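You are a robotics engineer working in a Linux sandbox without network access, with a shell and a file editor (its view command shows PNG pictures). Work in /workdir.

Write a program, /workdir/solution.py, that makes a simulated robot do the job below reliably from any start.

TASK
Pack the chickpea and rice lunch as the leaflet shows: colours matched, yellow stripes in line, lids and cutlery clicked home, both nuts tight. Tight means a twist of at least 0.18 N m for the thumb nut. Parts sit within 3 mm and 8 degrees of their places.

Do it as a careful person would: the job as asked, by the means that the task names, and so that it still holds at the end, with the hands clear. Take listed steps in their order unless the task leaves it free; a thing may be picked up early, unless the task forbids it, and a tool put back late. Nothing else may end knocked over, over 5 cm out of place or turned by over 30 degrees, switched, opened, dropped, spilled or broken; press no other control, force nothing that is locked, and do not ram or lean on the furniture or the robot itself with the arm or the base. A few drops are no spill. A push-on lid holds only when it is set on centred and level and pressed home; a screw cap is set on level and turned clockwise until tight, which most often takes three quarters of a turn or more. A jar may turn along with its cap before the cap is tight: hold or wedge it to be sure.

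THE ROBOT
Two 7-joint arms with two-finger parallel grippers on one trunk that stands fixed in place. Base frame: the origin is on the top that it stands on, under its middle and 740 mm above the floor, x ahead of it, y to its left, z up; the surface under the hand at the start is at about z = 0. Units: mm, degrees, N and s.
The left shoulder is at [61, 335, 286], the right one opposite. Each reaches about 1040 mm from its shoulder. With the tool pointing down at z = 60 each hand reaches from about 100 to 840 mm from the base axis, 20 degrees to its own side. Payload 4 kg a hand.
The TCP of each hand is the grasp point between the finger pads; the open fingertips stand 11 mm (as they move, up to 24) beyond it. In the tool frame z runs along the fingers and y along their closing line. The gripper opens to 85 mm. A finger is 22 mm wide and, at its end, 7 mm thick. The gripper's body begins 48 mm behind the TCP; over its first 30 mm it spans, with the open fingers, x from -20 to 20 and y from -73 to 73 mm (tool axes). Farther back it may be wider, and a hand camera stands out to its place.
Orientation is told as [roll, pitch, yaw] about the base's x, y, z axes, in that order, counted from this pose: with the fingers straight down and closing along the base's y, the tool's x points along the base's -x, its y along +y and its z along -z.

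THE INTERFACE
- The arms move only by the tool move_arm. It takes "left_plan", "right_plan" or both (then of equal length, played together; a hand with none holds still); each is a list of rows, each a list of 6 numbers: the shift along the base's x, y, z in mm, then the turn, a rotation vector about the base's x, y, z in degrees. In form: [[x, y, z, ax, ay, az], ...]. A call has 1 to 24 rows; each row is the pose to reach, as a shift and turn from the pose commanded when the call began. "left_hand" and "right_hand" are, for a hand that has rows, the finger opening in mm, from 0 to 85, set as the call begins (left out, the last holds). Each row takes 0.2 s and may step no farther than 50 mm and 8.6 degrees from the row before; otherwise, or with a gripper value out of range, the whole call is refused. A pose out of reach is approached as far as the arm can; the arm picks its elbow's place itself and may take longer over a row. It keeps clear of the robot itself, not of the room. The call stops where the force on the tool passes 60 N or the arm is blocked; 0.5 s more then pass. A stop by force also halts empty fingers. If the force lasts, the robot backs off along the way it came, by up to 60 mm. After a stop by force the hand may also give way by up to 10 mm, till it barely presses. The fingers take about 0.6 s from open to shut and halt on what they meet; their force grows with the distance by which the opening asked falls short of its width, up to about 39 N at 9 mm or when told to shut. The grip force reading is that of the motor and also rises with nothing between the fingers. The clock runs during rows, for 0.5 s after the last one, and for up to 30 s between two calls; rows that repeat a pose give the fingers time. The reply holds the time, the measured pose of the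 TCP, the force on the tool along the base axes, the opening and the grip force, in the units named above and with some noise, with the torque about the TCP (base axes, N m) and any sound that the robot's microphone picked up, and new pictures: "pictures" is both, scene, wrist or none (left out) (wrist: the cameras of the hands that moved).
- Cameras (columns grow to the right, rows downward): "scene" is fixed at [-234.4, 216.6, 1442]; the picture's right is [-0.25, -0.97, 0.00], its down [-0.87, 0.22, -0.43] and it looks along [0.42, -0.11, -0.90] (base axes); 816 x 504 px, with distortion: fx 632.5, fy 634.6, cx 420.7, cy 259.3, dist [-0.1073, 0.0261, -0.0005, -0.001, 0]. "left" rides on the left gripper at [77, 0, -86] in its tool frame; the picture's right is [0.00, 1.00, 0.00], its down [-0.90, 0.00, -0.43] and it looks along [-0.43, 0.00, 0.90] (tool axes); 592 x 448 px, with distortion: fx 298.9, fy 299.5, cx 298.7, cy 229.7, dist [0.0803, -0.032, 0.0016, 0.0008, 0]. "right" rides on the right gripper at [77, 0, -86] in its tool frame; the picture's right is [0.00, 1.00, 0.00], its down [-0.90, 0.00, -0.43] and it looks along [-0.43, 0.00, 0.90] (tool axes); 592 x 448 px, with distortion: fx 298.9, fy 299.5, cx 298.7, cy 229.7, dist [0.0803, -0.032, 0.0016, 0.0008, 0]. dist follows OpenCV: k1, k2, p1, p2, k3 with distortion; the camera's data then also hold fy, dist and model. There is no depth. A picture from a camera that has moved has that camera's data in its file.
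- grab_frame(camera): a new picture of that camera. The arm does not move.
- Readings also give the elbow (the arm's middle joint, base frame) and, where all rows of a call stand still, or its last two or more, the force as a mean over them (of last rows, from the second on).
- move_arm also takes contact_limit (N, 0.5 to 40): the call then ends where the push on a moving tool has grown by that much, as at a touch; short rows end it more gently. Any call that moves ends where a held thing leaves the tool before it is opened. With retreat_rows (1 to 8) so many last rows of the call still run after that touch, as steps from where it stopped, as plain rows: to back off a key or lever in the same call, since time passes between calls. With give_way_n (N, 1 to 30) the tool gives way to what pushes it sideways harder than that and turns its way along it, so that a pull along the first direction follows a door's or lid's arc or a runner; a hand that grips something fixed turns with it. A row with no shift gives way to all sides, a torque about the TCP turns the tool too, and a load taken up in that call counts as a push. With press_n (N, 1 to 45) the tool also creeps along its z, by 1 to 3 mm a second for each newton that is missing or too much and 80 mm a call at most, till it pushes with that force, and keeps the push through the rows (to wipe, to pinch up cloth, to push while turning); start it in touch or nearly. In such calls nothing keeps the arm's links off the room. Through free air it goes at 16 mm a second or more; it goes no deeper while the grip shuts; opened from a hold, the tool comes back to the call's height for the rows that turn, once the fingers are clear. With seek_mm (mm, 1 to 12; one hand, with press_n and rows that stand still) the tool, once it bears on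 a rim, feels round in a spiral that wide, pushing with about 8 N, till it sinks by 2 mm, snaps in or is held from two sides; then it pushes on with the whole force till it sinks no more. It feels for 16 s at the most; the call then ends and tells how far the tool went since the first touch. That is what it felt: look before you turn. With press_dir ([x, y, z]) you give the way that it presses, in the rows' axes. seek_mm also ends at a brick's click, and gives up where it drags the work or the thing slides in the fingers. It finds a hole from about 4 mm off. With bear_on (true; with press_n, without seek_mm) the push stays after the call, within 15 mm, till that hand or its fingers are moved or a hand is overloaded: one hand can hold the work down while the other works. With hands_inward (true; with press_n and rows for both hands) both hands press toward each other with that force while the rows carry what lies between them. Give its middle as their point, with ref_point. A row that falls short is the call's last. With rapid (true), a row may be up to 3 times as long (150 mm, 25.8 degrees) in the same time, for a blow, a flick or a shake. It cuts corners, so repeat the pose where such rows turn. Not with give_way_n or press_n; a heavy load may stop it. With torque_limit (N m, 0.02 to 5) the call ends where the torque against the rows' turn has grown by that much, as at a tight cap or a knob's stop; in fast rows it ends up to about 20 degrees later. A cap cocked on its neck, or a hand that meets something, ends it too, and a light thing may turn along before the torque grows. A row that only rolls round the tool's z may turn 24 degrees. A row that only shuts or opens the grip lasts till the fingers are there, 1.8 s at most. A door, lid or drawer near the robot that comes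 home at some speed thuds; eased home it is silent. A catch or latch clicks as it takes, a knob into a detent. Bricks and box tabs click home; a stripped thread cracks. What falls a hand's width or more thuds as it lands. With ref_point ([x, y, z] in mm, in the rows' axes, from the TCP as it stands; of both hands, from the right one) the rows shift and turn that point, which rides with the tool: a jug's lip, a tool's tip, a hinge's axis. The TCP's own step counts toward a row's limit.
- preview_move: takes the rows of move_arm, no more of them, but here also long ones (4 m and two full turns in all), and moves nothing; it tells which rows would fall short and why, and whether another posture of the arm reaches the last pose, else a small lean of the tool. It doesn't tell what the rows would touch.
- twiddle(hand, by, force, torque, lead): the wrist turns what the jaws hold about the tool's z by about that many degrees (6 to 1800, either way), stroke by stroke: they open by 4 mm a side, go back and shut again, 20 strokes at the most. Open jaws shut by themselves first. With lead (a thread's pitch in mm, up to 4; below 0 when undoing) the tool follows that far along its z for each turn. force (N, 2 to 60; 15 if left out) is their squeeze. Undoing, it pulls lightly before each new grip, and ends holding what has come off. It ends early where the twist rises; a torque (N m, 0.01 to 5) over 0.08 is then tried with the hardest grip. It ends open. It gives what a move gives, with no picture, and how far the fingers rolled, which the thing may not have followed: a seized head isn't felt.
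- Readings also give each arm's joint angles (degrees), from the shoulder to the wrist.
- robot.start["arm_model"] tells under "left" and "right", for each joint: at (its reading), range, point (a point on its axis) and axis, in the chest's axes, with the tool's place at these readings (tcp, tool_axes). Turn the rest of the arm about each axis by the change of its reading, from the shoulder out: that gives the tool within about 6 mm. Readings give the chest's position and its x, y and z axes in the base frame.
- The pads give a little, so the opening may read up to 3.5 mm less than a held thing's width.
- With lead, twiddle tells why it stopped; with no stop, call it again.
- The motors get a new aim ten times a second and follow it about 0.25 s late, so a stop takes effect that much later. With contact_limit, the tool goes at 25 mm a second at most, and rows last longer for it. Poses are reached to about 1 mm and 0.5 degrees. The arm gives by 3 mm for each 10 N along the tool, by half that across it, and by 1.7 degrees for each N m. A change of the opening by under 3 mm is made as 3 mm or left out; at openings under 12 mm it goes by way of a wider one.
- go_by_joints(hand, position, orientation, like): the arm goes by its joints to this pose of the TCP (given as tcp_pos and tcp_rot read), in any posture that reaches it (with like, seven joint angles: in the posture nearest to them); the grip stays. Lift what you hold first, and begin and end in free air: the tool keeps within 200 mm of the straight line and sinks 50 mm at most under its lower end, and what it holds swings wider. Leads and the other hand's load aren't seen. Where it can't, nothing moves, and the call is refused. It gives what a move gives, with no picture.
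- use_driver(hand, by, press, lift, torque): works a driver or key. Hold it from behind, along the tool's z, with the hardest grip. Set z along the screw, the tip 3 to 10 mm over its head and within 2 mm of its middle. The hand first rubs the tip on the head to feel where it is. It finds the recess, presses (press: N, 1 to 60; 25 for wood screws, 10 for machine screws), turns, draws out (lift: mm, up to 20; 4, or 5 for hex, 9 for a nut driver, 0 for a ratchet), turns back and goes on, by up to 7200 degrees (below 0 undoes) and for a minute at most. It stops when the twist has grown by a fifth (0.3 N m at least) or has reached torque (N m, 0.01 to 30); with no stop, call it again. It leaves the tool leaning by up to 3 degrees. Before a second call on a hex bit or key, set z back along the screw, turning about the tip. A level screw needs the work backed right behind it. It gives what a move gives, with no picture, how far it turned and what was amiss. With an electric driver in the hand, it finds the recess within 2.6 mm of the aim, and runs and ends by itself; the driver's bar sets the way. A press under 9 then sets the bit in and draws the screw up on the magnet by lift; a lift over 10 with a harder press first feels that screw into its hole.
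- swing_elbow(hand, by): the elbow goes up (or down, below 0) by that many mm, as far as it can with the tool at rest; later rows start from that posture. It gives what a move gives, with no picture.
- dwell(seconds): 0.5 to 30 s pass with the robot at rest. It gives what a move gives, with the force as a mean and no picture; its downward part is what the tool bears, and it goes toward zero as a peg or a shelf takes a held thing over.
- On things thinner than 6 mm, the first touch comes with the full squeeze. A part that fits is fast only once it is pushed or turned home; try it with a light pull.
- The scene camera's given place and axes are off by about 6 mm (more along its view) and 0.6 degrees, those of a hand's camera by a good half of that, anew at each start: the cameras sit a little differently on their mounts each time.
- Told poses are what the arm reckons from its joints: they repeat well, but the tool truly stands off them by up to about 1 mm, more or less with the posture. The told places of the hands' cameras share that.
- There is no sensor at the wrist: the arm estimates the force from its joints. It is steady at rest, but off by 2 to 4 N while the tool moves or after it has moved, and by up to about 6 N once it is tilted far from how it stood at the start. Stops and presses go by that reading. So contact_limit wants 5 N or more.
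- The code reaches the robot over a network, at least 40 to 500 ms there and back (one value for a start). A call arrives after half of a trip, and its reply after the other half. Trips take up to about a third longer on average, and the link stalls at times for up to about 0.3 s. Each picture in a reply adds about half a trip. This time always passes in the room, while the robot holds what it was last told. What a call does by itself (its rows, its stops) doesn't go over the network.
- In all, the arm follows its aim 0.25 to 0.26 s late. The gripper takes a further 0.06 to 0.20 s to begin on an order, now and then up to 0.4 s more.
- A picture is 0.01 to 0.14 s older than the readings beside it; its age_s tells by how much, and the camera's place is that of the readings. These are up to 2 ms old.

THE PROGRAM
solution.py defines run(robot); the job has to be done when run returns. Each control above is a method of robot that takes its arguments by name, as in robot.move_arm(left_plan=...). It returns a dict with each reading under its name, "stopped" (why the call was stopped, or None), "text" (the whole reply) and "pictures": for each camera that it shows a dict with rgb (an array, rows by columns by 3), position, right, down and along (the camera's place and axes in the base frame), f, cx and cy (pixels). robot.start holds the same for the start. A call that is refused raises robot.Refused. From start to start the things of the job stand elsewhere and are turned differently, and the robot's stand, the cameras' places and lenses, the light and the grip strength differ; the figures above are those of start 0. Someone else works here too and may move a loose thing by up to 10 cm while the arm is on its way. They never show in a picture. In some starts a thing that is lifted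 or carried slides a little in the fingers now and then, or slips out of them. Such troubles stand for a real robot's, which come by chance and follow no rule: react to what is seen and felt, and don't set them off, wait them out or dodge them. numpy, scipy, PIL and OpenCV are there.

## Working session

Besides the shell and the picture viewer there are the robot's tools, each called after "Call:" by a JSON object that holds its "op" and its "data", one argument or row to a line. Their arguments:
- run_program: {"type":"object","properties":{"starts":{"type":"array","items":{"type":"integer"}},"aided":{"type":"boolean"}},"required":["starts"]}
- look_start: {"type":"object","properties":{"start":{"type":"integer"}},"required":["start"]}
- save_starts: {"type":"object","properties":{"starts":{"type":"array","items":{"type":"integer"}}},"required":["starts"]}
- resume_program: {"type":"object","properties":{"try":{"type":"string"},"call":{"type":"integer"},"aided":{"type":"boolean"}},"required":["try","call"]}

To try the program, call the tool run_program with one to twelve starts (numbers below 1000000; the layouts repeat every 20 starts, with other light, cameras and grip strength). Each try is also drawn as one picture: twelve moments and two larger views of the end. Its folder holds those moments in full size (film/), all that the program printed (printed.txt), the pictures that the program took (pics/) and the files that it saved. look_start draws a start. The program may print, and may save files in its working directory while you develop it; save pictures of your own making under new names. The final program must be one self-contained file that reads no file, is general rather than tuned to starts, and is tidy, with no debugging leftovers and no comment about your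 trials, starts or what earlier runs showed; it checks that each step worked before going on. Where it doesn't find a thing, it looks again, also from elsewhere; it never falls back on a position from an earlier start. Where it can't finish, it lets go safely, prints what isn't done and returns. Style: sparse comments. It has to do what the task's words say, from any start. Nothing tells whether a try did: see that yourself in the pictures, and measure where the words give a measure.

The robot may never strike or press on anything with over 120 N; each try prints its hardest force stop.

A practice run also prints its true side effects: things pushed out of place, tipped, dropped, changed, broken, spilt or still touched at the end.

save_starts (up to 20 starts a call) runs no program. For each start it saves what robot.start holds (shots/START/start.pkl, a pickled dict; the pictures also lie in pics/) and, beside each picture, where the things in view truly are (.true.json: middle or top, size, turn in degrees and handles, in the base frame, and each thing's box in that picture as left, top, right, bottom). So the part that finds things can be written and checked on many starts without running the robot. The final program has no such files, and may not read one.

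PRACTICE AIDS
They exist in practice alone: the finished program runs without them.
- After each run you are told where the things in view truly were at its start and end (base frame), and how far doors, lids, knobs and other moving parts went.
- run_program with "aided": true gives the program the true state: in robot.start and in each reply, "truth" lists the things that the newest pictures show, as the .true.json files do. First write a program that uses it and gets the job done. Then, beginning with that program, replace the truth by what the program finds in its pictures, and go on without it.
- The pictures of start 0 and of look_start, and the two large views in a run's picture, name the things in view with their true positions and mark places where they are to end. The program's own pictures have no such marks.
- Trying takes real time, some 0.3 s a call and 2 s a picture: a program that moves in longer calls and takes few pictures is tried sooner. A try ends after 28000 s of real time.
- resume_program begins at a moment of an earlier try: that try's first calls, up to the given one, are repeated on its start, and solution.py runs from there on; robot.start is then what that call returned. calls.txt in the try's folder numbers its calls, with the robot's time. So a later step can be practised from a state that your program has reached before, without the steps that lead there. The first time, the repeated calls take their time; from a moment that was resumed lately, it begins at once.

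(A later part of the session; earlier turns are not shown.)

```bash
cd /workdir; cat src/arm.py src/plan.py
```

```text
# ---------------------------------------------------------------- the arms

DOWN = np.diag([-1.0, 1, -1, 1])
UPPER_ARM, FOREARM, WRIST = 421.0, 314.0, 310.0
NEAR, FAR, APART, TRUNK = 260.0, 712.0, 178.0, 0.0
SHOULDERS = [(Solid(oval(104), 0, 345), shift(60, y)) for y in (332, -332)]


class Trouble(Exception):
    """A step did not go as planned."""


class Blocked(Trouble):
    """An arm met something on its way."""


def tool(x, y, z, yaw, pitch=0.0):
    return shift(x, y, z) @ turn(z=yaw) @ turn(y=pitch) @ DOWN


def raised(pose, by):
    return shift(z=by) @ pose


def between(A, B, share):
    step = twist(degrees=share * rotvec(B @ inv(A))) @ A
    step[:3, 3] = A[:3, 3] + share * (B[:3, 3] - A[:3, 3])
    return step


def paced(poses, step=42.0, swing=7.5):
    """Rows along a path that start and end softly."""
    cost = np.cumsum([0] + [max(distance(A, B) / step, angle(A, B) / swing, 1e-6) for A, B in zip(poses, poses[1:])])
    count = int(np.ceil(1.4 * cost[-1]))
    time = np.arange(1, count + 1) / count
    places = np.interp(cost[-1] * (time - 0.4 * np.sin(2 * np.pi * time) / (2 * np.pi)), cost, np.arange(len(poses)))
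    starts = np.minimum(places.astype(int), len(poses) - 2)
    return [between(poses[k], poses[k + 1], p - k) for k, p in zip(starts, places)]


class Hand:
    """One arm: the pose last commanded, its camera's mount and what it holds."""

    def __init__(self, robot, side):
        self.robot, self.side = robot, side
        self.sign = 1 if side == 'left' else -1
        self.shoulder = np.array([61, 335 * self.sign, 286.0])
        parks = [tool(x, y * self.sign, 380, 180 + 60 * self.sign) for x, y in ((260, 750), (420, 640))]
        eye = robot.start['pictures']['scene']['position']
        self.park = parks[int(np.linalg.norm(raised(parks[0], 150)[:3, 3] - eye) < 330)]
        self.mount, self.mat = np.zeros(6), np.zeros(3)
        self.load = self.hold = self.seen = None
        self.heard = False
        self.take(robot.start, moved=True)

    def take(self, reply, moved=False):
        self.reply = reply
        self.pose = shift(*self.read('tcp_pos'))
        self.pose[:3, :3] = Rotation.from_euler('xyz', self.read('tcp_rot'), degrees=True).as_matrix() @ DOWN[:3, :3]
        if moved:
            self.aim = self.pose

    def read(self, name):
        return self.reply[f'{self.side}_{name}']

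    def skin(self):
        """Points on the open hand, or on the hand and its load, in the tool frame."""
        if not self.load:
            return hand_skin(85)
        return np.vstack([hand_skin(round(GRIPS[self.load.kind][0])), apply(self.hold, self.load.skin)])

    def polar(self, pose):
        """The wrist's distance and bearing from the shoulder, the TCP's height, the hand's roll and its lean."""
        out = apply(pose, (0, 0, -WRIST)) - self.shoulder
        bearing, yaw = np.degrees(np.arctan2(out[1], out[0])), yaw_of(pose)
        return np.r_[np.hypot(*out[:2]), bearing, pose[2, 3], (yaw - bearing) % 360, rotvec(turn(z=-yaw) @ pose @ DOWN)]

    def from_polar(self, polar):
        """The pose with these figures, drawn into reach and forward off the shoulders."""
        radius, bearing, z, roll = polar[:4]
        pose = turn(z=bearing + roll) @ twist(degrees=polar[4:]) @ DOWN
        back = -WRIST * pose[:3, 2]
        rise = z + back[2] - self.shoulder[2]
        radius = np.clip(radius, np.sqrt(max(NEAR ** 2 - rise ** 2, 170 ** 2)), np.sqrt(FAR ** 2 - rise ** 2))
        out = np.array([np.cos(np.radians(bearing)), np.sin(np.radians(bearing))])
        pose[:3, 3] = *(self.shoulder[:2] + radius * out - back[:2]), z
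        while radius > 400 and self.berth(pose) < APART:
            radius, pose[:2, 3] = radius - 4, pose[:2, 3] - 4 * out
        while pose[0, 3] < 390 and min(s.clearance(at, apply(pose, self.skin())).min() for s, at in SHOULDERS) < 12:
            pose[0, 3] += 4
        return pose

    def berth(self, pose):
        """The wrist's distance from the other upper arm when that is parked."""
        upper = np.array([0.16, -0.34 * self.sign, 0.93])
        out = apply(pose, (0, 0, -WRIST)) - self.shoulder * (1, -1, 1)
        return np.linalg.norm(out - max(out @ upper, 0) * upper)

    def bend(self, pose):
        """The angle between the hand and the forearm while the elbow is up."""
        out = apply(pose, (0, 0, -WRIST)) - self.shoulder
        span, across = np.linalg.norm(out), np.hypot(*out[:2])
        slope = np.arctan2(out[2], across) - np.arccos((span ** 2 + FOREARM ** 2 - UPPER_ARM ** 2) / (2 * span * FOREARM))
        return np.degrees(np.arccos(np.r_[np.cos(slope) * out[:2] / across, np.sin(slope)] @ pose[:3, 2]))

    def wound(self):
        """The hand's roll, counted on past a full turn."""
        rough = 180 - self.sign * self.read('joint angles')[6]
        return rough + wrap(self.polar(self.aim)[3] - rough)

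    def strain(self, pose):
        """How awkward a pose is for the arm; infinite out of its reach."""
        wrist = apply(pose, (0, 0, -WRIST))
        span, berth = np.linalg.norm(wrist - self.shoulder), self.berth(pose)
        roll = abs(self.polar(pose)[3] - 180)
        if not NEAR <= span <= FAR or roll > 160 or berth < APART or wrist[0] < TRUNK or self.bend(pose) > 106:
            return np.inf
        return (2 * ramp(span, 370, NEAR) ** 2 + ramp(span, 660, FAR) + 2 * ramp(roll, 120, 160) ** 2
                + 2 * ramp(berth, APART + 40, APART) + 12 * ramp(wrist[0], TRUNK + 125, TRUNK) ** 2)

    def ease(self, pose):
        """The strain of reaching straight down to the place of this pose."""
        x, y, z = pose[:3, 3]
        return self.strain(tool(x, y, z + 20, self.polar(tool(x, y, z, 0))[1] + 180))

    def route(self, goal, clear, front=180.0):
        """Round the shoulder to the goal, on an arc flattened in front, no higher than it takes to be clear.

        The hand changes its reach, roll and lean within front of straight ahead, and not far out to its side."""
        a, b = self.polar(self.aim), self.polar(goal)
        outmost = min(front, max(60, min(self.sign * a[1], self.sign * b[1])))
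        bounds = sorted((-self.sign * front, self.sign * outmost))
        stops = [a, *(np.r_[p[0], np.clip(p[1], *bounds), p[2:]] for p in (a, b)), b]
        counts = np.ceil(np.max(np.abs(np.diff(stops, axis=0)) / (20, 2.5, np.inf, 8, 4, 4, 4), 1) + (0, 1e-6, 0))
        line = np.vstack([a] + [np.linspace(p, q, int(n) + 1)[1:] for p, q, n in zip(stops, stops[1:], counts)])
        count, ahead = len(line) - 1, np.maximum(np.cos(np.radians(line[:, 1])), 0.01)
        line[:, 0] = np.minimum(line[:, 0], max(480, a[0] * ahead[0], b[0] * ahead[-1]) / ahead)
        for polar in line:
            polar[2] = min(a[2], b[2])
            polar[0] -= max(0, self.from_polar(polar)[0, 3] - max(541, self.aim[0, 3], goal[0, 3]))
            while polar[2] < 370 and not clear(self.from_polar(polar)):
                polar[2] += 12
        z = np.maximum(line[:, 2], np.r_[a[2], np.zeros(count - 1), b[2]])
        steps = np.abs(np.arange(count + 1)[:, None] - np.arange(count + 1))
        z = (z - 25 * np.maximum(steps - 1, 0)).max(1)
        line[:, 2] = np.minimum(np.maximum.accumulate(z), np.maximum.accumulate(z[::-1])[::-1])
        if count == 1 and all(clear(pose) for pose in (self.aim, goal)):
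            return [self.aim, goal]
        return [self.aim, *(self.from_polar(polar) for polar in line), goal]

    def reaches(self, path):
        picks = np.unique(np.linspace(1, len(path) - 1, 24).round().astype(int))
        return 'short' not in self.robot.preview_move(**{f'{self.side}_plan': self.rows([path[k] for k in picks])})['text']

    def way(self, goal, clear):
        """A route that the arm can follow."""
        for front in (180, 55):
            path = self.route(goal, clear, front)
            if self.reaches(path):
                return path
        raise Trouble(f'the {self.side} arm cannot get there')

    def raise_elbow(self):
        """Swings the elbow back up if it has strayed to a side."""
        line = apply(self.pose, (0, 0, -WRIST)) - self.shoulder
        line /= np.linalg.norm(line)
        out = self.read('elbow') - self.shoulder
        out -= (out @ line) * line
        sag = np.linalg.norm(out) * np.hypot(*line[:2]) - out[2]
        if sag > 0.12 * np.linalg.norm(out):
            self.take(self.robot.swing_elbow(hand=self.side, by=float(max(sag, 10))))

    def rows(self, poses):
        rows, last = [], np.zeros(3)
        for pose in poses:
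            spin = rotvec(pose @ inv(self.aim))
            last = min((spin, spin * (1 - 360 / (np.linalg.norm(spin) + 1e-9)) if spin.any() else spin),
                       key=lambda s: np.linalg.norm(s - last))
            rows.append([float(v) for v in np.r_[pose[:3, 3] - self.aim[:3, 3], last]])
        return rows

    def play(self, poses, opening=None, look=False, **options):
        """Runs through the poses; tells why the arm stopped early, if it did."""
        if opening is not None:
            options[f'{self.side}_hand'] = float(np.clip(opening, 0, 85))
        self.heard = False
        for k in range(0, len(poses), 24):
            if look and k + 24 >= len(poses):
                options['pictures'] = 'wrist'
            line = [self.aim] + poses[k:k + 24]
            self.take(self.robot.move_arm(**{f'{self.side}_plan': self.rows(line[1:])}, **options))
            self.aim = line[-1]
            self.heard |= 'snap' in self.reply['text'] or 'click' in self.reply['text']
            gone = 'left the tool' in (self.reply['stopped'] or '')
            if self.load and (gone or self.read('finger_gap') < GRIPS[self.load.kind][0] / 2):
                part, self.load, self.aim = self.load, None, self.pose
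                part.lose(self.pose @ self.hold)
                raise Trouble(f'the {part.name} slipped out of the fingers')
            if self.reply['stopped']:
                line = [between(A, B, share) for A, B in zip(line, line[1:]) for share in np.linspace(0, 1, 21)]
                self.aim = min(line, key=lambda p: distance(p, self.pose))
                return self.reply['stopped']
        return None

    def follow(self, path, opening=None, look=False, step=42.0):
        """Moves through free air."""
        poses = paced(path, step)
        stopped = self.play(poses + poses[-1:] * (2 * look), opening, look)
        if stopped or distance(self.pose, self.aim) > 7 or angle(self.pose, self.aim) > 3:
            note('blocked', stopped, self.aim, self.pose, distance(self.pose, self.aim), angle(self.pose, self.aim), self.read('joint angles'), self.read('force'))
            self.aim = self.pose
            raise Blocked(f'the {self.side} arm did not get through')
        if look:
            self.aim = between(self.aim, self.pose, 0.5 if distance(self.aim, self.pose) < 1.5 else 0.9)
            return self.view()

    def go(self, goal, opening=None, look=False, step=42.0):
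        return self.follow([self.aim, goal], opening, look, step)

    def feel(self, goal, limit, step=2.0):
        """Goes straight towards the goal until the push grows by the limit; tells whether it did."""
        count = int(np.ceil(distance(self.aim, goal) / step + 0.01))
        return bool(self.play([between(self.aim, goal, (k + 1) / count) for k in range(count)], contact_limit=limit))

    def roll(self, degrees, step=22.0, **options):
        """Rolls the hand about its own axis, clockwise as seen from above."""
        count = int(abs(degrees) / step) + 1
        stopped = self.play([self.aim @ turn(z=degrees * (k + 1) / count) for k in range(count)], **options)
        if stopped:
            self.aim = self.pose
        return stopped

    def slid(self, change, sunk):
        """The hold after the load has shifted and turned between the pads."""
        pads = shift(z=fingertip(GRIPS[self.load.kind][0]) - 8)
        return shift(z=sunk) @ pads @ twist(change[:3], change[3:]) @ inv(pads) @ self.hold

    def fit_load(self, view, spread, stages, sunk=0):
        """The hold that suits the view best, and its support."""
        camera = inv(view.pose) @ view.tool
        change, support, _ = align(lambda x: [Sighting(view, self.load, view.tool @ self.slid(x, sunk))],
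                                   lambda x: [camera @ self.slid(x, sunk)], spread, stages)
        return self.slid(change, sunk), support

    def view(self):
        self.seen = View(self.reply['pictures'][self.side], self.pose[:3, 3], self.read('finger_gap'), self.mount, self.mat)
        self.mat[2] = self.seen.mat[2]
        return self.seen

    def unwind(self):
        """Takes up the posture with the elbow high and every joint far from its limits."""
        if self.aim[2, 3] < 360:
            polar = self.polar(self.aim)
            polar[2] = 370
            self.play(paced([self.aim, self.from_polar(polar)]))
        pose = tool(330, 335 * self.sign + 70, 350, 90 * self.sign)
        self.take(self.robot.go_by_joints(hand=self.side, position=[float(v) for v in pose[:3, 3]],
                                          orientation=[0, 0, 90 * self.sign],
                                          like=[-14, 0, 0, 100, 0, 80, 90 + 14 * self.sign]))
        self.aim = pose
# ---------------------------------------------------------------- grips and free room

# kind: width between the pads, height of the fingertips, spots (x, y), headings of the hand
GRIPS = {'tub': (52.0, 27.0, [(0, y) for y in (0, 10, -10, 21, -21)], (90, -90)),
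         'lid': (57.3, 2.0, [(0, y) for y in (0, 10, -10, 21, -21)], (90, -90)),
         'shallow': (2.8, 20.0, [(x, y) for x in (0, 20, -20) for y in (56.8, -56.8)], (0, 180)),
         'cover': (12.2, 20.0, [(0, 0)], (0, 180)),
         'pot': (38.0, 12.0, [(0, 0)], range(0, 360, 15)),
         'cap': (43.6, 2.0, [(0, 0)], range(0, 360, 15)),
         'nut': (26.9, 3.0, [(0, 0)], range(0, 360, 15)),
         **dict.fromkeys(CUTLERY, (14.2, 1.8, [(x, 0) for x in (-23, 0, -46, 10, -54)], (0, 180)))}
SIDE_LEANS = {'tub': (8, 15), 'lid': (6,), **dict.fromkeys(CUTLERY, (8, 15))}
MARGIN, LEEWAY = 18.0, 110.0


def grips(part):
    """Poses of the tool in the part's frame, each with its cost. A leaning hand takes low parts with its lower corner."""
    width, height, spots, headings = GRIPS[part.kind]
    for pitch in (0, 10, -10, 20, -20, 30, -30, 40, -40):
        lean = pitch * (height < 10)
        lift, back = 5 * np.sin(np.radians(abs(lean))), shift(6 * np.sign(lean), 0, -fingertip(width))
        for x, y in spots:
            off = np.hypot(x - spots[0][0], abs(y) - abs(spots[0][1]))
            for yaw in headings:
                yield abs(pitch) / 10 + off / 20, tool(x, y, height + lift, yaw, pitch) @ back


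def tipping_grips(part):
    """Grips on an overturned part. From a strong lean the hand can swing it a quarter turn and still put it down."""
    far = part.skin.max(0)[::2]
    for yaw, lean in ((0, 60), (0, 55), (0, 50), (180, 40), (180, 35), (180, 30), *product((0, 180), (0, 12, 24))):
        back = np.array([np.sin(np.radians(lean)), np.cos(np.radians(lean))])
        x, z = np.max([(0, far[1] / 2) - 8 * back, (2 - far[0], 2) + 11 * back[::-1], far - 26], 0)
        grip = tool(x, 0, z, yaw, -lean if yaw else lean) @ shift(z=-fingertip(GRIPS[part.kind][0]))
        for heading in TURNS[min(part.period, 180)]:
            pose = turn(z=heading) @ grip
            yield 5 if righted(part.lie, pose) is part.lie else abs(abs(lean - 45) - 10) / 12, pose


def square_grips(part, box):
    """Upright grips, square to the walls, on an overturned part in a narrow gap of the box."""
    x, y, z = apply(part.pose, (0, 0, part.height / 2))
    z += max(-3, part.height / 2 - 26) + fingertip(GRIPS[part.kind][0])
    for yaw, along in product(range(0, 360, 90), range(-10, 11)):
        grip = inv(part.pose) @ tool(x, y, z, yaw_of(box.pose) + yaw) @ shift(along)
        if abs(grip[1, 1]) > 0.9:
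            yield 5.5 + abs(along) / 20, grip


def righted(lie, grip):
    """The lie after that quarter turn, if the grip allows one towards upright."""
    axis = np.cross((0, 0, 1), grip[:3, 2])
    if np.linalg.norm(axis) < 0.45 or grip[:2, 2] @ lie[:2, 2] > 0.3:
        return lie
    lie = twist(degrees=90 * axis / np.linalg.norm(axis)) @ lie
    return np.eye(4) if tilt_of(lie) < 45 else turn(z=-np.degrees(np.arctan2(lie[1, 2], lie[0, 2]))) @ lie


def skews(part):
    """Turns of a grip in the part's frame: towards upright where the part leans, or to the side of either finger."""
    _, height, spots, headings = GRIPS[part.kind]
    pivot, axis = shift(*spots[0], height + 4), np.cross((0, 0, 1), part.pose[2, :3])
    turns = [by * axis / np.linalg.norm(axis) for by in {min(tilt_of(part.pose), most) for most in (12, 25)} if by > 5]
    turns += [sign * by * turn(z=headings[0])[:3, 0] for by in SIDE_LEANS.get(part.kind, ()) for sign in (1, -1)]
    return [pivot @ twist(degrees=by) @ inv(pivot) for by in turns]


@lru_cache(None)
def hand_skin(gap):
    return np.vstack([solid.skin(12) for solid in gripper(gap)])


class Seat:
    """A place on a packed part. The entry is the height over it at which a load first meets the guide."""

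    def __init__(self, host, at, entry, guide=None):
        self.host, self.at, self.entry, self.guide = host, at, entry, guide or host

    @property
    def pose(self):
        return self.host.pose @ self.at


class Scene:
    """Where everything is thought to be."""

    def __init__(self):
        self.parts = kit()
        self.deep, self.shallow, self.cover = self.parts[:3]
        self.rods = Part('rods', 'steel')
        self.ground = None
        # No camera has looked into the room beside the shoulders.
        self.fixtures = SHOULDERS + [(block(-400, 105, -300, 300, 0, 600), shift(y=y)) for y in (945, -945)]
        self.packed = [self.deep]
        self.box_moved = False

    def seats(self, part):
        """The places that the leaflet allows for the part."""
        kind, colour = part.kind, part.colour
        if kind == 'tub':
            bases = [(self.deep, shift(FRAMES[colour], 0, FLOOR), 6)]
        elif kind == 'pot':
            bases = [(self.shallow, shift(*RINGS[colour], FLOOR), 6)]
        elif kind in ('lid', 'cap'):
            bases = [(p, shift(z=p.height - 8), 8) for p in self.parts if p.colour == colour and p.kind in ('tub', 'pot')]
        elif kind in CUTLERY:
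            bases = [(self.cover, shift(0, CLIPS[colour], PLATE), 8.5)]
        else:
            z = {'shallow': DEEP, 'cover': DEEP + SHALLOW, 'nut': DEEP + SHALLOW + EAR}[kind]
            spots = [shift(x, 0, z) for x in ((-ROD, ROD) if kind == 'nut' else (0,))]
            bases = [(self.deep, at, ROD_TOP - z, self.rods) for at in spots
                     if not any(p.kind == kind and distance(p.pose, self.deep.pose @ at) < 50 for p in self.packed)]
        return [Seat(host, at @ turn(z=yaw), *rest) for host, at, *rest in bases if host in self.packed
                for yaw in TURNS[part.period]]

    def loose(self):
        return [p for p in self.parts if p not in self.packed]

    def over_box(self, part):
        return (np.abs(apply(inv(self.deep.pose), part.pose[:3, 3])[:2]) < (93, 58)).all()

    def standing(self, but=None):
        return [p for p in self.parts if p.pose is not None and p is not but]

    def obstacles(self, but=None, near=None, reach=200.0):
        return [(s, p.pose) for p in self.standing(but) if near is None or distance(p.pose, near) < reach + p.radius
                for s in p.solids if s.radius > 12]

    def room(self, pose, gap, but=None):
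        """The hand's least distance from the things and the fixtures, and its body's from the mat."""
        skin = hand_skin(round(gap))
        least = min(50.0, apply(pose, skin[skin[:, 2] < -10])[:, 2].min() - MAT)
        points = [apply(p.pose, p.skin) for p in self.standing(but) if distance(p.pose, pose) < 260 + p.radius]
        if points:
            points = apply(inv(pose), np.vstack(points))
            for solid in gripper(round(gap)):
                near = points[np.linalg.norm(points - solid.middle, axis=1) < solid.radius + least]
                least = min(least, solid.clearance(np.eye(4), near).min(initial=least))
        for solid, at in self.fixtures:
            least = min(least, solid.clearance(at, apply(pose, skin)).min())
        return least

    def headroom(self, pose, gap):
        """The hand's height over the mat or the table."""
        points = apply(pose, hand_skin(round(gap)))
        return (points[:, 2] - self.ground.level(points)).min()

    def passes(self, hand, pose, wary=False):
        """Whether the hand and its load keep above the things and off the fixtures; if wary, above a moved box too."""
        if self.ground is None:
            return pose[2, 3] > 320
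        points = apply(pose, hand.skin()[::3])
        off_table = (points[:, 1] < TABLE[2]) | (points[:, 1] > TABLE[3])
        if (points[:, 2] < np.where(off_table, 330, 62)).any():
            return False
        for part in self.standing(hand.load):
            low = points[points[:, 2] < part.pose[2, 3] + part.skin[:, 2].max() + MARGIN]
            local = apply(inv(part.pose), low)[:, :2]
            margin = MARGIN + LEEWAY * (part in self.packed and (wary or self.box_moved))
            if (np.abs(local) < np.abs(part.skin[:, :2]).max(0) + margin).all(1).any():
                return False
        return all(s.clearance(at, points).min() > 10 for s, at in self.fixtures)
```

```bash
cd /workdir; cat src/job.py
```

```text
# ---------------------------------------------------------------- the job

STEPS = (('tub',), ('lid',), ('shallow',), ('pot',), ('cap',), ('cover',), ('nut',), CUTLERY)
SNAPS = ('lid', 'cap', *CUTLERY)
FIXED, FIRM, SLIDING = [0.01] * 6, (2, 0.5, 0.05, 0.05, 0.05, 1), (3, 0.5, 3, 0.05, 4, 1)
TIGHT = 0.35
REGRIP = 8.0
HOPS = [(0, 0)] + [(r * np.cos(a), r * np.sin(a)) for r, count in ((1.2, 6), (2.4, 10))
                   for a in np.arange(count) * 2 * np.pi / count]
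Choice = namedtuple('Choice', 'cost part hand grip skew seat', defaults=[None] * 4)


class Packer(Looker):
    def __init__(self, robot):
        super().__init__(robot)
        self.failures, self.shifted, self.knocks = [], [], 0
        self.unheard, self.doubts = [], []
        self.rod_views = []
        self.set_aside, self.missed = False, None

    # ---- choosing grips and places

    def cost(self, hand, part, pose, opening):
        """How bad it is to have the hand there; infinite where it would touch or has failed twice."""
        failed = sum(ramp(max(distance(pose, at), angle(pose, at)), 30, 10)
                     for h, p, at in self.failures if h is hand and p is part)
        least = min(self.room(raised(pose, up), opening, part) for up in (0, 25, 50))
        if least < 1.5 or failed > 1.9 or self.room(pose, GRIPS[part.kind][0], part) < 0:
            return np.inf
        return 2 * ramp(least, 6, 1.5) + 0.3 * ramp(least, 20, 6) + 1.5 * failed

    def setting(self, hand, part, hold, known=None):
        """The cheapest seat for a part that is held like this."""
        known = {} if known is None else known
        best = (np.inf, None)
        for seat in self.seats(part):
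            pose = seat.pose @ inv(hold)
            key = (hand.side, *np.round(pose[:3, :3].ravel(), 2), *np.round(pose[:2, 3]))
            if key not in known:
                known[key] = hand.strain(pose) + 0.5 * hand.strain(raised(pose, 90))
                if part.kind == 'nut' and tilt_of(pose @ DOWN) > 3:
                    known[key] = np.inf
                if known[key] < np.inf:
                    known[key] += self.cost(hand, part, pose, GRIPS[part.kind][0] + 6)
            best = min(best, (known[key] + angle(pose, hand.aim) / 1500 * (hand.load is part), seat), key=lambda b: b[0])
        return best

    def choose(self, part, hands):
        """The cheapest hand and grip, with the seat that they reach, if any. A skew grip reaches none."""
        width, offers = GRIPS[part.kind][0], []
        ways = [np.eye(4), *skews(part)], grips(part)
        if part.tipped:
            ways = [np.eye(4)], chain(tipping_grips(part), square_grips(part, self.deep) if self.over_box(part) else ())
        for hand, skew, (cost, grip) in product(hands, *ways):
            pose = part.pose @ skew @ grip
            cost += hand.strain(pose) + 0.5 * (hand.strain(raised(pose, 60)) == np.inf) + 0.2 * (hand is not self.busy)
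            offers.append((cost + (REGRIP + tilt_of(skew) / 8) * (tilt_of(skew) > 1), hand, grip, skew))
        best, known = Choice(np.inf, part), {}
        for cost, hand, grip, skew in sorted(offers, key=lambda offer: offer[0]):
            if cost >= best.cost:
                break
            lift = max(0, 1.5 - self.headroom(part.pose @ skew @ grip, width))
            grip, seat = raised(grip, min(lift, 2)), None
            cost += lift / 3 + self.cost(hand, part, part.pose @ skew @ grip, width + 12)
            if cost < best.cost and tilt_of(skew) < 1 and not part.tipped:
                extra, seat = self.setting(hand, part, inv(grip), known)
                cost += min(extra, REGRIP)
            if cost < best.cost:
                best = Choice(cost, part, hand, grip, skew, seat)
        return best

    def clearing(self, hand):
        """A free spot on the mat where the load can be put down and taken anew, or else the place it came from."""
        part, chart = hand.load, self.ground.chart
        free = self.ground.mat.copy()
        for other in self.parts:
            at = other.last if other.pose is None else other.pose
            if other is not part and at is not None:
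                free &= ~chart.footprint(other, at, LEEWAY * (self.box_moved and other in self.packed))
        space = CELL * cv2.distanceTransform(np.uint8(free), cv2.DIST_L2, 5)
        points = np.vstack([part.skin[::4] * share for share in (1, 0.6, 0.2)])
        onward = [min((h.ease(seat.pose) for seat in self.seats(part)), default=0) for h in self.hands]
        offers = []
        for x, y, yaw in product(range(230, 560, 25), range(-300, 600, 25), range(0, 360, 30)):
            place = shift(x, y, MAT) @ turn(z=yaw)
            room, pose = space[chart.cells(apply(place, points))].min(), place @ inv(hand.hold)
            if room > 10:
                again = min(h.ease(pose) + cost for h, cost in zip(self.hands, onward))
                failed = sum(ramp(distance(pose, at), 250, 0) for h, p, at in self.failures if h is hand and p is part)
                offers.append((hand.strain(pose) + min(again, REGRIP) + 2 * ramp(room, 70, 10) + failed
                               + distance(place, self.deep.pose) / 500 + distance(pose, hand.aim) / 1000, place))
        places = (place for cost, place in sorted(offers, key=lambda offer: offer[0])
                  if cost + self.cost(hand, part, place @ inv(hand.hold), GRIPS[part.kind][0] + 12) < np.inf)
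        best = next(places, part.last)
        return next((place for place in chain([best], places) if not part.tipped or self.can_right(part, place)), best)

    def can_right(self, part, place):
        """Whether a hand could easily turn the overturned part towards upright from this place."""
        poses = [place @ grip for cost, grip in tipping_grips(part) if cost < 0.5]
        return any(hand.strain(pose) < 2 and self.cost(hand, part, pose, GRIPS[part.kind][0] + 12) < 1
                   for hand, pose in product(self.hands, poses))

    @contextmanager
    def attempt(self, hand, part, pose):
        """Counts any trouble against this pose of the hand."""
        try:
            yield
        except Trouble:
            self.failures.append((hand, part, pose))
            raise

    # ---- taking

    def fetch(self, parts):
        """Goes for the easiest of the parts; tells whether a hand can get at any."""
        cost, part, hand, grip, skew, seat = min((self.choose(p, self.hands) for p in parts), key=lambda c: c.cost)
        if cost == np.inf:
            return False
        note('=====', part.name, cost, hand.side, grip, tilt_of(skew), seat is not None)
        with self.attempt(hand, part, part.pose @ skew @ grip):
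            self.rod_views = []
            if seat and part.colour == 'teal':
                over = tool(*self.deep.pose[:2, 3], ROD_TOP, yaw_of(seat.pose @ grip))
                self.rod_views = [self.travel(hand, self.viewpoint(hand, over, 110, -15), 85, look=True)]
            self.inspect(hand, part, skew @ grip)
        choice = self.choose(part, [hand])
        if choice.hand:
            with self.attempt(hand, part, part.pose @ choice.skew @ choice.grip):
                self.grasp(hand, part, choice.grip, choice.skew)
        return True

    def make_room(self, part):
        """Takes a neighbour away from a part that no hand can get at, or drags the part out, or looks anew."""
        self.failures, skin = [], apply(part.pose, part.skin)
        near = [p for p in self.standing(part)
                if p not in self.packed + self.shifted and p.solids[0].clearance(p.pose, skin).min() < 45]
        note('make room', part.name, [p.name for p in near])
        if near and not self.over_box(part) and self.fetch(near):
            self.set_aside = True
            self.shifted.append(self.busy.load)
        elif part in self.searches and self.shifted.count(part) < 6 and not self.choose(part, self.hands).hand:
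            self.shifted.append(part)
            self.drag(part)
        else:
            part.lose(part.pose)

    def drag(self, part):
        """Draws a part towards free room, with the shut fingertips on top of it."""
        def over(yaw):
            return tool(*apply(raised(part.pose, fingertip(0)), (0, 0, part.height)), yaw)

        hand, yaw = min(product(self.hands, range(0, 360, 30)),
                        key=lambda o: o[0].strain(over(o[1])) + 8 * ramp(self.room(over(o[1]), 0, part), 8, 0))
        self.inspect(hand, part, inv(part.pose) @ over(yaw))
        pose = over(yaw)
        if hand.strain(pose) == np.inf or self.room(pose, 0, part) < 1.5 or self.choose(part, self.hands).hand:
            return
        rim = apply(part.pose, part.skin[part.skin[:, 2] > part.height / 2])
        walls = self.fixtures + [(p.solids[0], p.pose) for p in self.standing(part)]
        way = max((shift(*20 * out) for out in FACETS),
                  key=lambda way: min(solid.clearance(at, apply(way, rim)).min() for solid, at in walls))
        note('drag', part.name, part.pose, way, hand.side, pose, self.room(pose, 0, part))
        self.travel(hand, raised(pose, 110), 0)
        if hand.feel(raised(pose, -15), 6) and distance(hand.pose, pose) < 13:
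            hand.feel(raised(way @ hand.aim, -3), 14)
        note('dragged', hand.pose, hand.read('force'))
        part.lose(part.pose)
        hand.go(raised(hand.aim, 60), step=15)

    def inspect(self, hand, part, grip):
        """Measures the part from two near views on the way down to it."""
        if part.tipped or self.over_box(part):
            grip = inv(part.pose) @ raised(tool(*apply(part.pose, (0, 0, part.height)), yaw_of(part.pose @ grip)), 15)
        views = [self.travel(hand, self.viewpoint(hand, part.pose @ grip, 110, 45), 85, look=True)]
        obstacles = self.obstacles(part, part.pose)
        part.pose, support = fit(part, views, part.pose, (8, 8, 1, 1, 1, 8), (8, 4, 2), obstacles)
        if support > 0.3:
            views.append(self.travel(hand, self.viewpoint(hand, part.pose @ grip, 60, -10), look=True))
            part.pose, support = self.measure(part, views, obstacles)
        if support > 0.3 and part in self.searches and part.kind in LIES and sum(flipped(part, v) for v in views) > 0:
            part.flip()
            note('FLIP', part.name, part.lie[:3, 2])
            part.pose, support = self.measure(part, views, obstacles)
        if support < 0.45:
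            part.lose(part.pose)
            raise Trouble(f'the {part.name} is not where it was')

    def grasp(self, hand, part, grip, skew):
        width, pose = GRIPS[part.kind][0], part.pose @ skew @ grip
        opening = width + (14 if self.room(pose, width + 14, part) > 3 else 9)
        self.travel(hand, raised(pose, 60), opening)
        hand.way(hand.from_polar(np.r_[450, -25 * hand.sign, 200, hand.polar(pose)[3], 0, 0, 0]), lambda at: at[2, 3] > 150)
        if not hand.reaches([hand.aim, pose]):
            raise Trouble(f'the {hand.side} arm cannot get down to the {part.name}')
        hand.go(raised(pose, 25))
        # A low part that the last grip missed is taken with the fingertips down on the ground.
        lowest = raised(pose, -5 * (part is self.missed and part.height < 15))
        stopped = hand.play(paced([hand.aim, lowest], 6) + [lowest], look=True, contact_limit=8)
        if stopped and hand.pose[2, 3] > pose[2, 3] + 5.5:
            note('met', pose, hand.pose, hand.read('force'), hand.view() and '')
            part.lose(part.pose)
            raise Trouble(f'the fingers met something at the {part.name}')
        seen, support = fit(part, [hand.view()], part.pose, (2, 2, 0.05, 0.05, 0.05, 2), (5, 3, 1.5),
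                            self.obstacles(part, pose))
        note('before', inv(part.pose) @ seen, support, bool(stopped), distance(hand.pose, pose))
        if not part.tipped and (support < 0.3 and tilt_of(skew) < 1 or distance(seen, part.pose) > 4):
            part.lose(part.pose)
            raise Trouble(f'the {part.name} is not between the fingers')
        hand.play([raised(hand.aim, 1.5 if stopped else 0)] * 3, 0, look=True)
        note('grip', part.name, hand.read('finger_gap'), hand.read('grip_force'), hand.read('force'))
        narrowest = max(width / 2, width - (9 if part.tipped and part.kind == 'tub' else 4))
        if not narrowest < hand.read('finger_gap') < width + 4 + tilt_of(skew) / 6:
            hand.play([hand.aim] * 2, opening)
            part.lose(part.pose)
            self.missed = part
            raise Trouble(f'the grip missed the {part.name}')
        off = inv(hand.pose) @ part.pose @ skew @ grip
        hand.load, hand.hold = part, twist(off[:3, 3] * (1, 0, 1), rotvec(off) * (0, 1, 0)) @ inv(grip)
        part.lose(part.pose)
        hand.hold = hand.fit_load(hand.view(), FIRM, (3, 1.5, 1))[0]
        note('held', (hand.hold @ grip)[:3, 3])
        askew = hand.read('finger_gap') > width + 1.2 or tilt_of(part.last if part.kind == 'nut' else skew) > 1
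        self.set_aside, self.missed = askew or part.tipped or part is self.missed, None
        if hand.feel(raised(hand.aim, 25), 18, 4):
            self.release(hand)
            raise Trouble(f'the {part.name} is caught')
        if part.tipped:
            hand.hold = hand.hold @ part.lie
            hand.hold = hand.hold @ inv(part.lay(righted(part.lie, grip)).lie)

    def check_hold(self, hand, view):
        """Follows a load that has slid in the fingers; tells whether it is still held well enough."""
        _, still = hand.fit_load(view, FIXED, (1,))
        firm, support = hand.fit_load(view, FIRM, (2, 1, 1))
        free, best = max((hand.fit_load(view, SLIDING, (4, 2, 1, 1), sunk) for sunk in (0, -3, 3, 7)), key=lambda f: f[1])
        note('hold', still, firm[:3, 3] - hand.hold[:3, 3], support, free[:3, 3] - hand.hold[:3, 3], angle(free, hand.hold), best)
        slid = still < 0.5 * best or still < 0.15
        if slid or hand.load.period and best > support + 0.12:
            hand.hold = free
        elif support > still + 0.08:
            hand.hold = firm
        view.load = [(solid, view.tool @ hand.hold) for solid in hand.load.solids]
        self.set_aside |= slid
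        return not self.set_aside

    # ---- setting

    def release(self, hand):
        part, hand.load = hand.load, None
        part.pose = hand.pose @ hand.hold
        hand.play([hand.aim] * 2, GRIPS[part.kind][0] + 7)
        hand.go(raised(hand.aim, 30), step=15)

    def put_down(self, hand):
        part = hand.load
        pose = self.clearing(hand) @ inv(hand.hold)
        note('put down', part.name, pose)
        with self.attempt(hand, part, pose):
            self.travel(hand, raised(pose, 60))
            hand.go(raised(pose, 15), step=20)
            hand.feel(raised(pose, -12), 6)
        self.release(hand)
        part.pose = levelled(part.pose, MAT)

    def set_back(self, hand):
        hand.feel(raised(hand.aim, -5 - (hand.pose @ hand.hold)[2, 3]), 6, 4)
        self.release(hand)

    def outlook(self, hand, seat):
        """A pose over the seat from which the camera sees it past the load."""
        view, offers = copy.copy(hand.seen), []
        for x, y in ((0, 0), (-35, 0), (-60, 0), (15, 30), (15, -30), (15, 70), (15, -70)):
            with suppress(Trouble):
                view.tool = self.viewpoint(hand, seat.pose @ inv(hand.hold) @ shift(x, y), seat.entry + 20)
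                view.load = [(solid, view.tool @ hand.hold) for solid in hand.load.solids]
                near = apply(seat.host.pose, seat.guide.skin)
                near = near[np.linalg.norm(near - seat.pose[:3, 3], axis=1) < hand.load.radius + 30]
                merit = np.sqrt(np.mean(view.within(view.project(near)) & ~view.hidden(near, ())))
                merit += np.sqrt(shown(view, self.deep, self.deep.pose, ())) - np.hypot(x, y) / 400
                offers.append((merit, view.tool))
        if not offers:
            raise Trouble('there is no room over the box')
        return max(offers, key=lambda offer: offer[0])[1]

    def deliver(self, hand):
        part = hand.load
        seat = self.setting(hand, part, hand.hold)[1]
        if seat is None or self.box_moved or self.set_aside:
            return self.put_down(hand)
        with self.attempt(hand, part, seat.pose @ inv(hand.hold)):
            views = [self.travel(hand, self.outlook(hand, seat), look=True)]
            if not self.check_hold(hand, views[0]) or self.setting(hand, part, hand.hold)[1] is None:
                return self.put_down(hand)
            self.box_moved = not self.measure_box(views)
            if self.box_moved:
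                raise Trouble('the box is not where it was')
            views.append(self.travel(hand, raised(seat.pose, seat.entry + 8) @ inv(hand.hold), look=True))
            if not self.check_hold(hand, views[1]):
                return self.put_down(hand)
            self.measure_box(views)
            self.measure_seat(self.rod_views + views, seat)
            self.lower(hand, seat)
        if part.kind == 'nut':
            return self.run_down(hand, seat)
        home = part.kind not in SNAPS or self.press(hand)
        self.release(hand)
        self.check_seat(hand, part, seat)
        if not home:
            self.unheard.append(part)
            if self.unheard.count(part) < 3:
                self.packed.remove(part)
                raise Trouble(f'the {part.name} did not click home')
            self.doubts.append(f'the {part.name} was not heard to click home')

    def lower(self, hand, seat):
        """Lets the load down into its seat, and feels round for the way in where it stands on an edge."""
        kind = hand.load.kind
        rest = {'lid': 4.5, 'cap': 4.5, 'fork': 6, 'spoon': 6, 'nut': 8}.get(kind, 3)

        def height():
            return (inv(seat.pose) @ hand.pose @ hand.hold)[2, 3]

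        for x, y in HOPS:
            goal = shift(x, y) @ seat.pose @ inv(hand.hold)
            above = raised(goal, seat.entry + 2.5)
            hand.follow([hand.aim, raised(hand.aim, max(0, above[2, 3] - hand.aim[2, 3])), above], step=8)
            if not hand.feel(raised(goal, max(seat.entry - 5, 0)), 6, 1) and seat.entry > 20:
                hand.feel(raised(goal, 5), 8, 4)
            note('  hop', x, y, inv(seat.pose) @ hand.pose @ hand.hold, hand.read('force'))
            if height() < seat.entry - 2.5 and not hand.heard:
                hand.feel(raised(goal, -8), 7, 1.5)
                note('  down', inv(seat.pose) @ hand.pose @ hand.hold, hand.read('force'))
            if height() < rest or hand.heard:
                return
        self.set_aside = True
        hand.go(raised(hand.aim, seat.entry + 10 - height()), step=8)
        raise Trouble(f'the {hand.load.name} does not go into its place')

    def press(self, hand):
        """Presses the load home, harder each time; tells whether it was heard to snap."""
        for force in (14, 24, 34):
            if hand.heard:
                break
            hand.feel(raised(hand.aim, -force - 6), force)
            note('  press', force, hand.pose @ hand.hold, hand.heard)
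        return hand.heard

    def check_seat(self, hand, part, seat):
        """Counts the part as packed once a picture shows it in its place."""
        part.pose = seat.pose
        over = tool(*seat.pose[:3, 3], yaw_of(hand.aim))
        for up, back in ((100, 0), (140, 40)):
            view = self.travel(hand, self.viewpoint(hand, over, up, back), 85, look=True)
            self.packed.append(part)
            self.measure_box([view])
            self.packed.pop()
            pose, support = fit(part, [view], seat.pose, SEATED, (3, 1.5, 1), self.obstacles(part, seat.pose))
            note('RESULT', part.name, inv(seat.pose) @ pose, support)
            if support > 0.4 and distance(pose, seat.pose) < 3:
                part.pose = pose
                self.packed.append(part)
                return
        part.lose(seat.pose)
        raise Trouble(f'the {part.name} is not seen in its place')

    # ---- the nuts

    def upright(self, hand, nut, roll):
        """The hand over a rod, with its fingertips just above the cover's ear."""
        x, y = nut.pose[:2, 3]
        z = MAT + DEEP + SHALLOW + EAR + 5 + fingertip(GRIPS['nut'][0])
        return tool(x, y, z, hand.polar(tool(x, y, z, 0))[1] + roll)

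    def roll_to(self, hand, nut, roll):
        hand.roll(hand.wound() - roll)
        hand.go(self.upright(hand, nut, roll), step=5)

    def run_down(self, hand, seat):
        """Spins a nut most of the way down. Tightened alone, it would lever the cover off the other rod."""
        nut, width = hand.load, GRIPS['nut'][0]
        hand.load, nut.pose = None, shift(*(hand.pose @ hand.hold)[:2, 3], seat.pose[2, 3] + 2)
        left = 4.5 * 360
        for _ in range(12):
            start = hand.wound()
            hand.roll(np.clip(start - 75, 5, left), torque_limit=0.5)
            left -= start - hand.wound()
            note('    turned', left, hand.read('force'), hand.read('moment'), hand.pose, hand.read('joint angles'))
            hand.play([hand.aim], width + 9)
            if left < 20:
                break
            self.roll_to(hand, nut, 285)
            hand.play([hand.aim], 0)
            if abs(hand.read('finger_gap') - width) > 3.5:
                hand.play([hand.aim], width + 14)
                hand.go(raised(hand.aim, 40), step=15)
                nut.lose(nut.pose)
                raise Trouble('the nut has come off its rod')
        self.packed.append(nut)
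        hand.go(raised(hand.aim, 40), width + 12, step=15)

    def tighten(self, nut):
        """Twists a nut tight; tells how far the fingers rolled until then."""
        width = GRIPS['nut'][0]
        if self.box_moved:
            self.find_box()
        hand = min(self.hands, key=lambda h: h.ease(nut.pose) + 0.3 * (h is not self.busy))
        view = self.travel(hand, self.viewpoint(hand, self.upright(hand, nut, 240), 55, 10), 85, look=True)
        self.box_moved = not self.measure_box([view])
        ear = self.deep.pose @ shift(np.sign(apply(inv(self.deep.pose), nut.pose[:3, 3])[0]) * ROD)
        guess = shift(*ear[:2, 3], nut.pose[2, 3])
        nut.pose, support = fit(nut, [view], guess, (0.7, 0.7, 3, 0.01, 0.01, 0.01), (4, 2, 1))
        note('nut', guess, nut.pose, support)
        if self.box_moved or support < 0.35:
            nut.pose = guess
            raise Trouble('the nut is not seen on its rod')
        pose = self.upright(hand, nut, 240)
        hand.go(raised(pose, 25), width + 14)
        stopped, turned = hand.play(paced([hand.aim, pose], 6), contact_limit=8), 0.0
        while not stopped and turned < 8 * 360:
            self.roll_to(hand, nut, 240)
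            hand.take(self.robot.twiddle(hand=hand.side, by=180, torque=TIGHT, lead=1.0), moved=True)
            stopped, turned = hand.reply['stopped'], turned + max(hand.reply['fingers rolled'], 1)
            note('  twiddle', hand.reply['fingers rolled'], hand.reply['strokes'], stopped, hand.pose, hand.wound(), hand.read('joint angles'), hand.read('moment'))
        hand.play([hand.aim], width + 14)
        hand.go(raised(hand.aim, 40), step=15)
        if 'torque asked' not in (stopped or ''):
            raise Trouble('the nut did not get tight')
        return turned

    def tighten_both(self):
        """Tightens the nuts in turn until one is found still tight after the other."""
        nuts, tight = self.packed[:-3:-1], 0
        for k in range(8):
            try:
                turned = self.tighten(nuts[k % 2])
                note('===== tighten', turned)
                tight += 1
                if tight > 2 and turned < 60:
                    return
            except (Trouble, self.robot.Refused) as trouble:
                self.report(trouble)
                tight = 0
        if tight < 2:
            self.doubts.append('the nuts are not both tight')

    # ---- the steps

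    def report(self, trouble):
        note('TROUBLE', trouble)
        self.knocks += isinstance(trouble, Blocked)
        if self.knocks > 3 or self.vain_searches > 5:
            raise trouble
        print(f'{trouble}; trying again')

    def install(self, parts):
        """Packs one of these parts. One that has come to lie in or on the box goes first."""
        for _ in range(40):
            try:
                if self.busy.load:
                    self.deliver(self.busy)
                elif self.box_moved:
                    self.find_box()
                elif lost := [p for p in (parts if self.vain_searches else self.loose()) if p.pose is None]:
                    self.locate(lost[0])
                elif not self.fetch(due := [p for p in parts if self.over_box(p)] or parts):
                    self.make_room(due[0])
            except (Trouble, self.robot.Refused) as trouble:
                self.report(trouble)
            if self.packed[-1] in parts:
                return
        raise Trouble(f'the {parts[0].name} could not be packed')

    def pack(self):
        self.take_stock()
        for kinds in STEPS:
            while parts := [p for p in self.loose() if p.kind in kinds]:
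                self.install(parts)
            if kinds == ('nut',):
                self.tighten_both()

    def finish(self):
        """Puts down what is still held and takes the hand away."""
        hand = self.busy
        for way in (self.put_down, self.set_back, self.release):
            if hand and hand.load:
                with suppress(Trouble, self.robot.Refused):
                    way(hand)
        if hand:
            with suppress(Trouble, self.robot.Refused):
                self.travel(hand, hand.park)


def run(robot):
    packer = Packer(robot)
    try:
        packer.pack()
    except Exception as trouble:
        print(f'Giving up: {trouble}.')
    packer.finish()
    undone = [f'the {part.name} is not packed' for part in packer.loose()] + packer.doubts
    print('Not done: ' + '; '.join(undone) + '.' if undone else 'The lunch is packed.')
```

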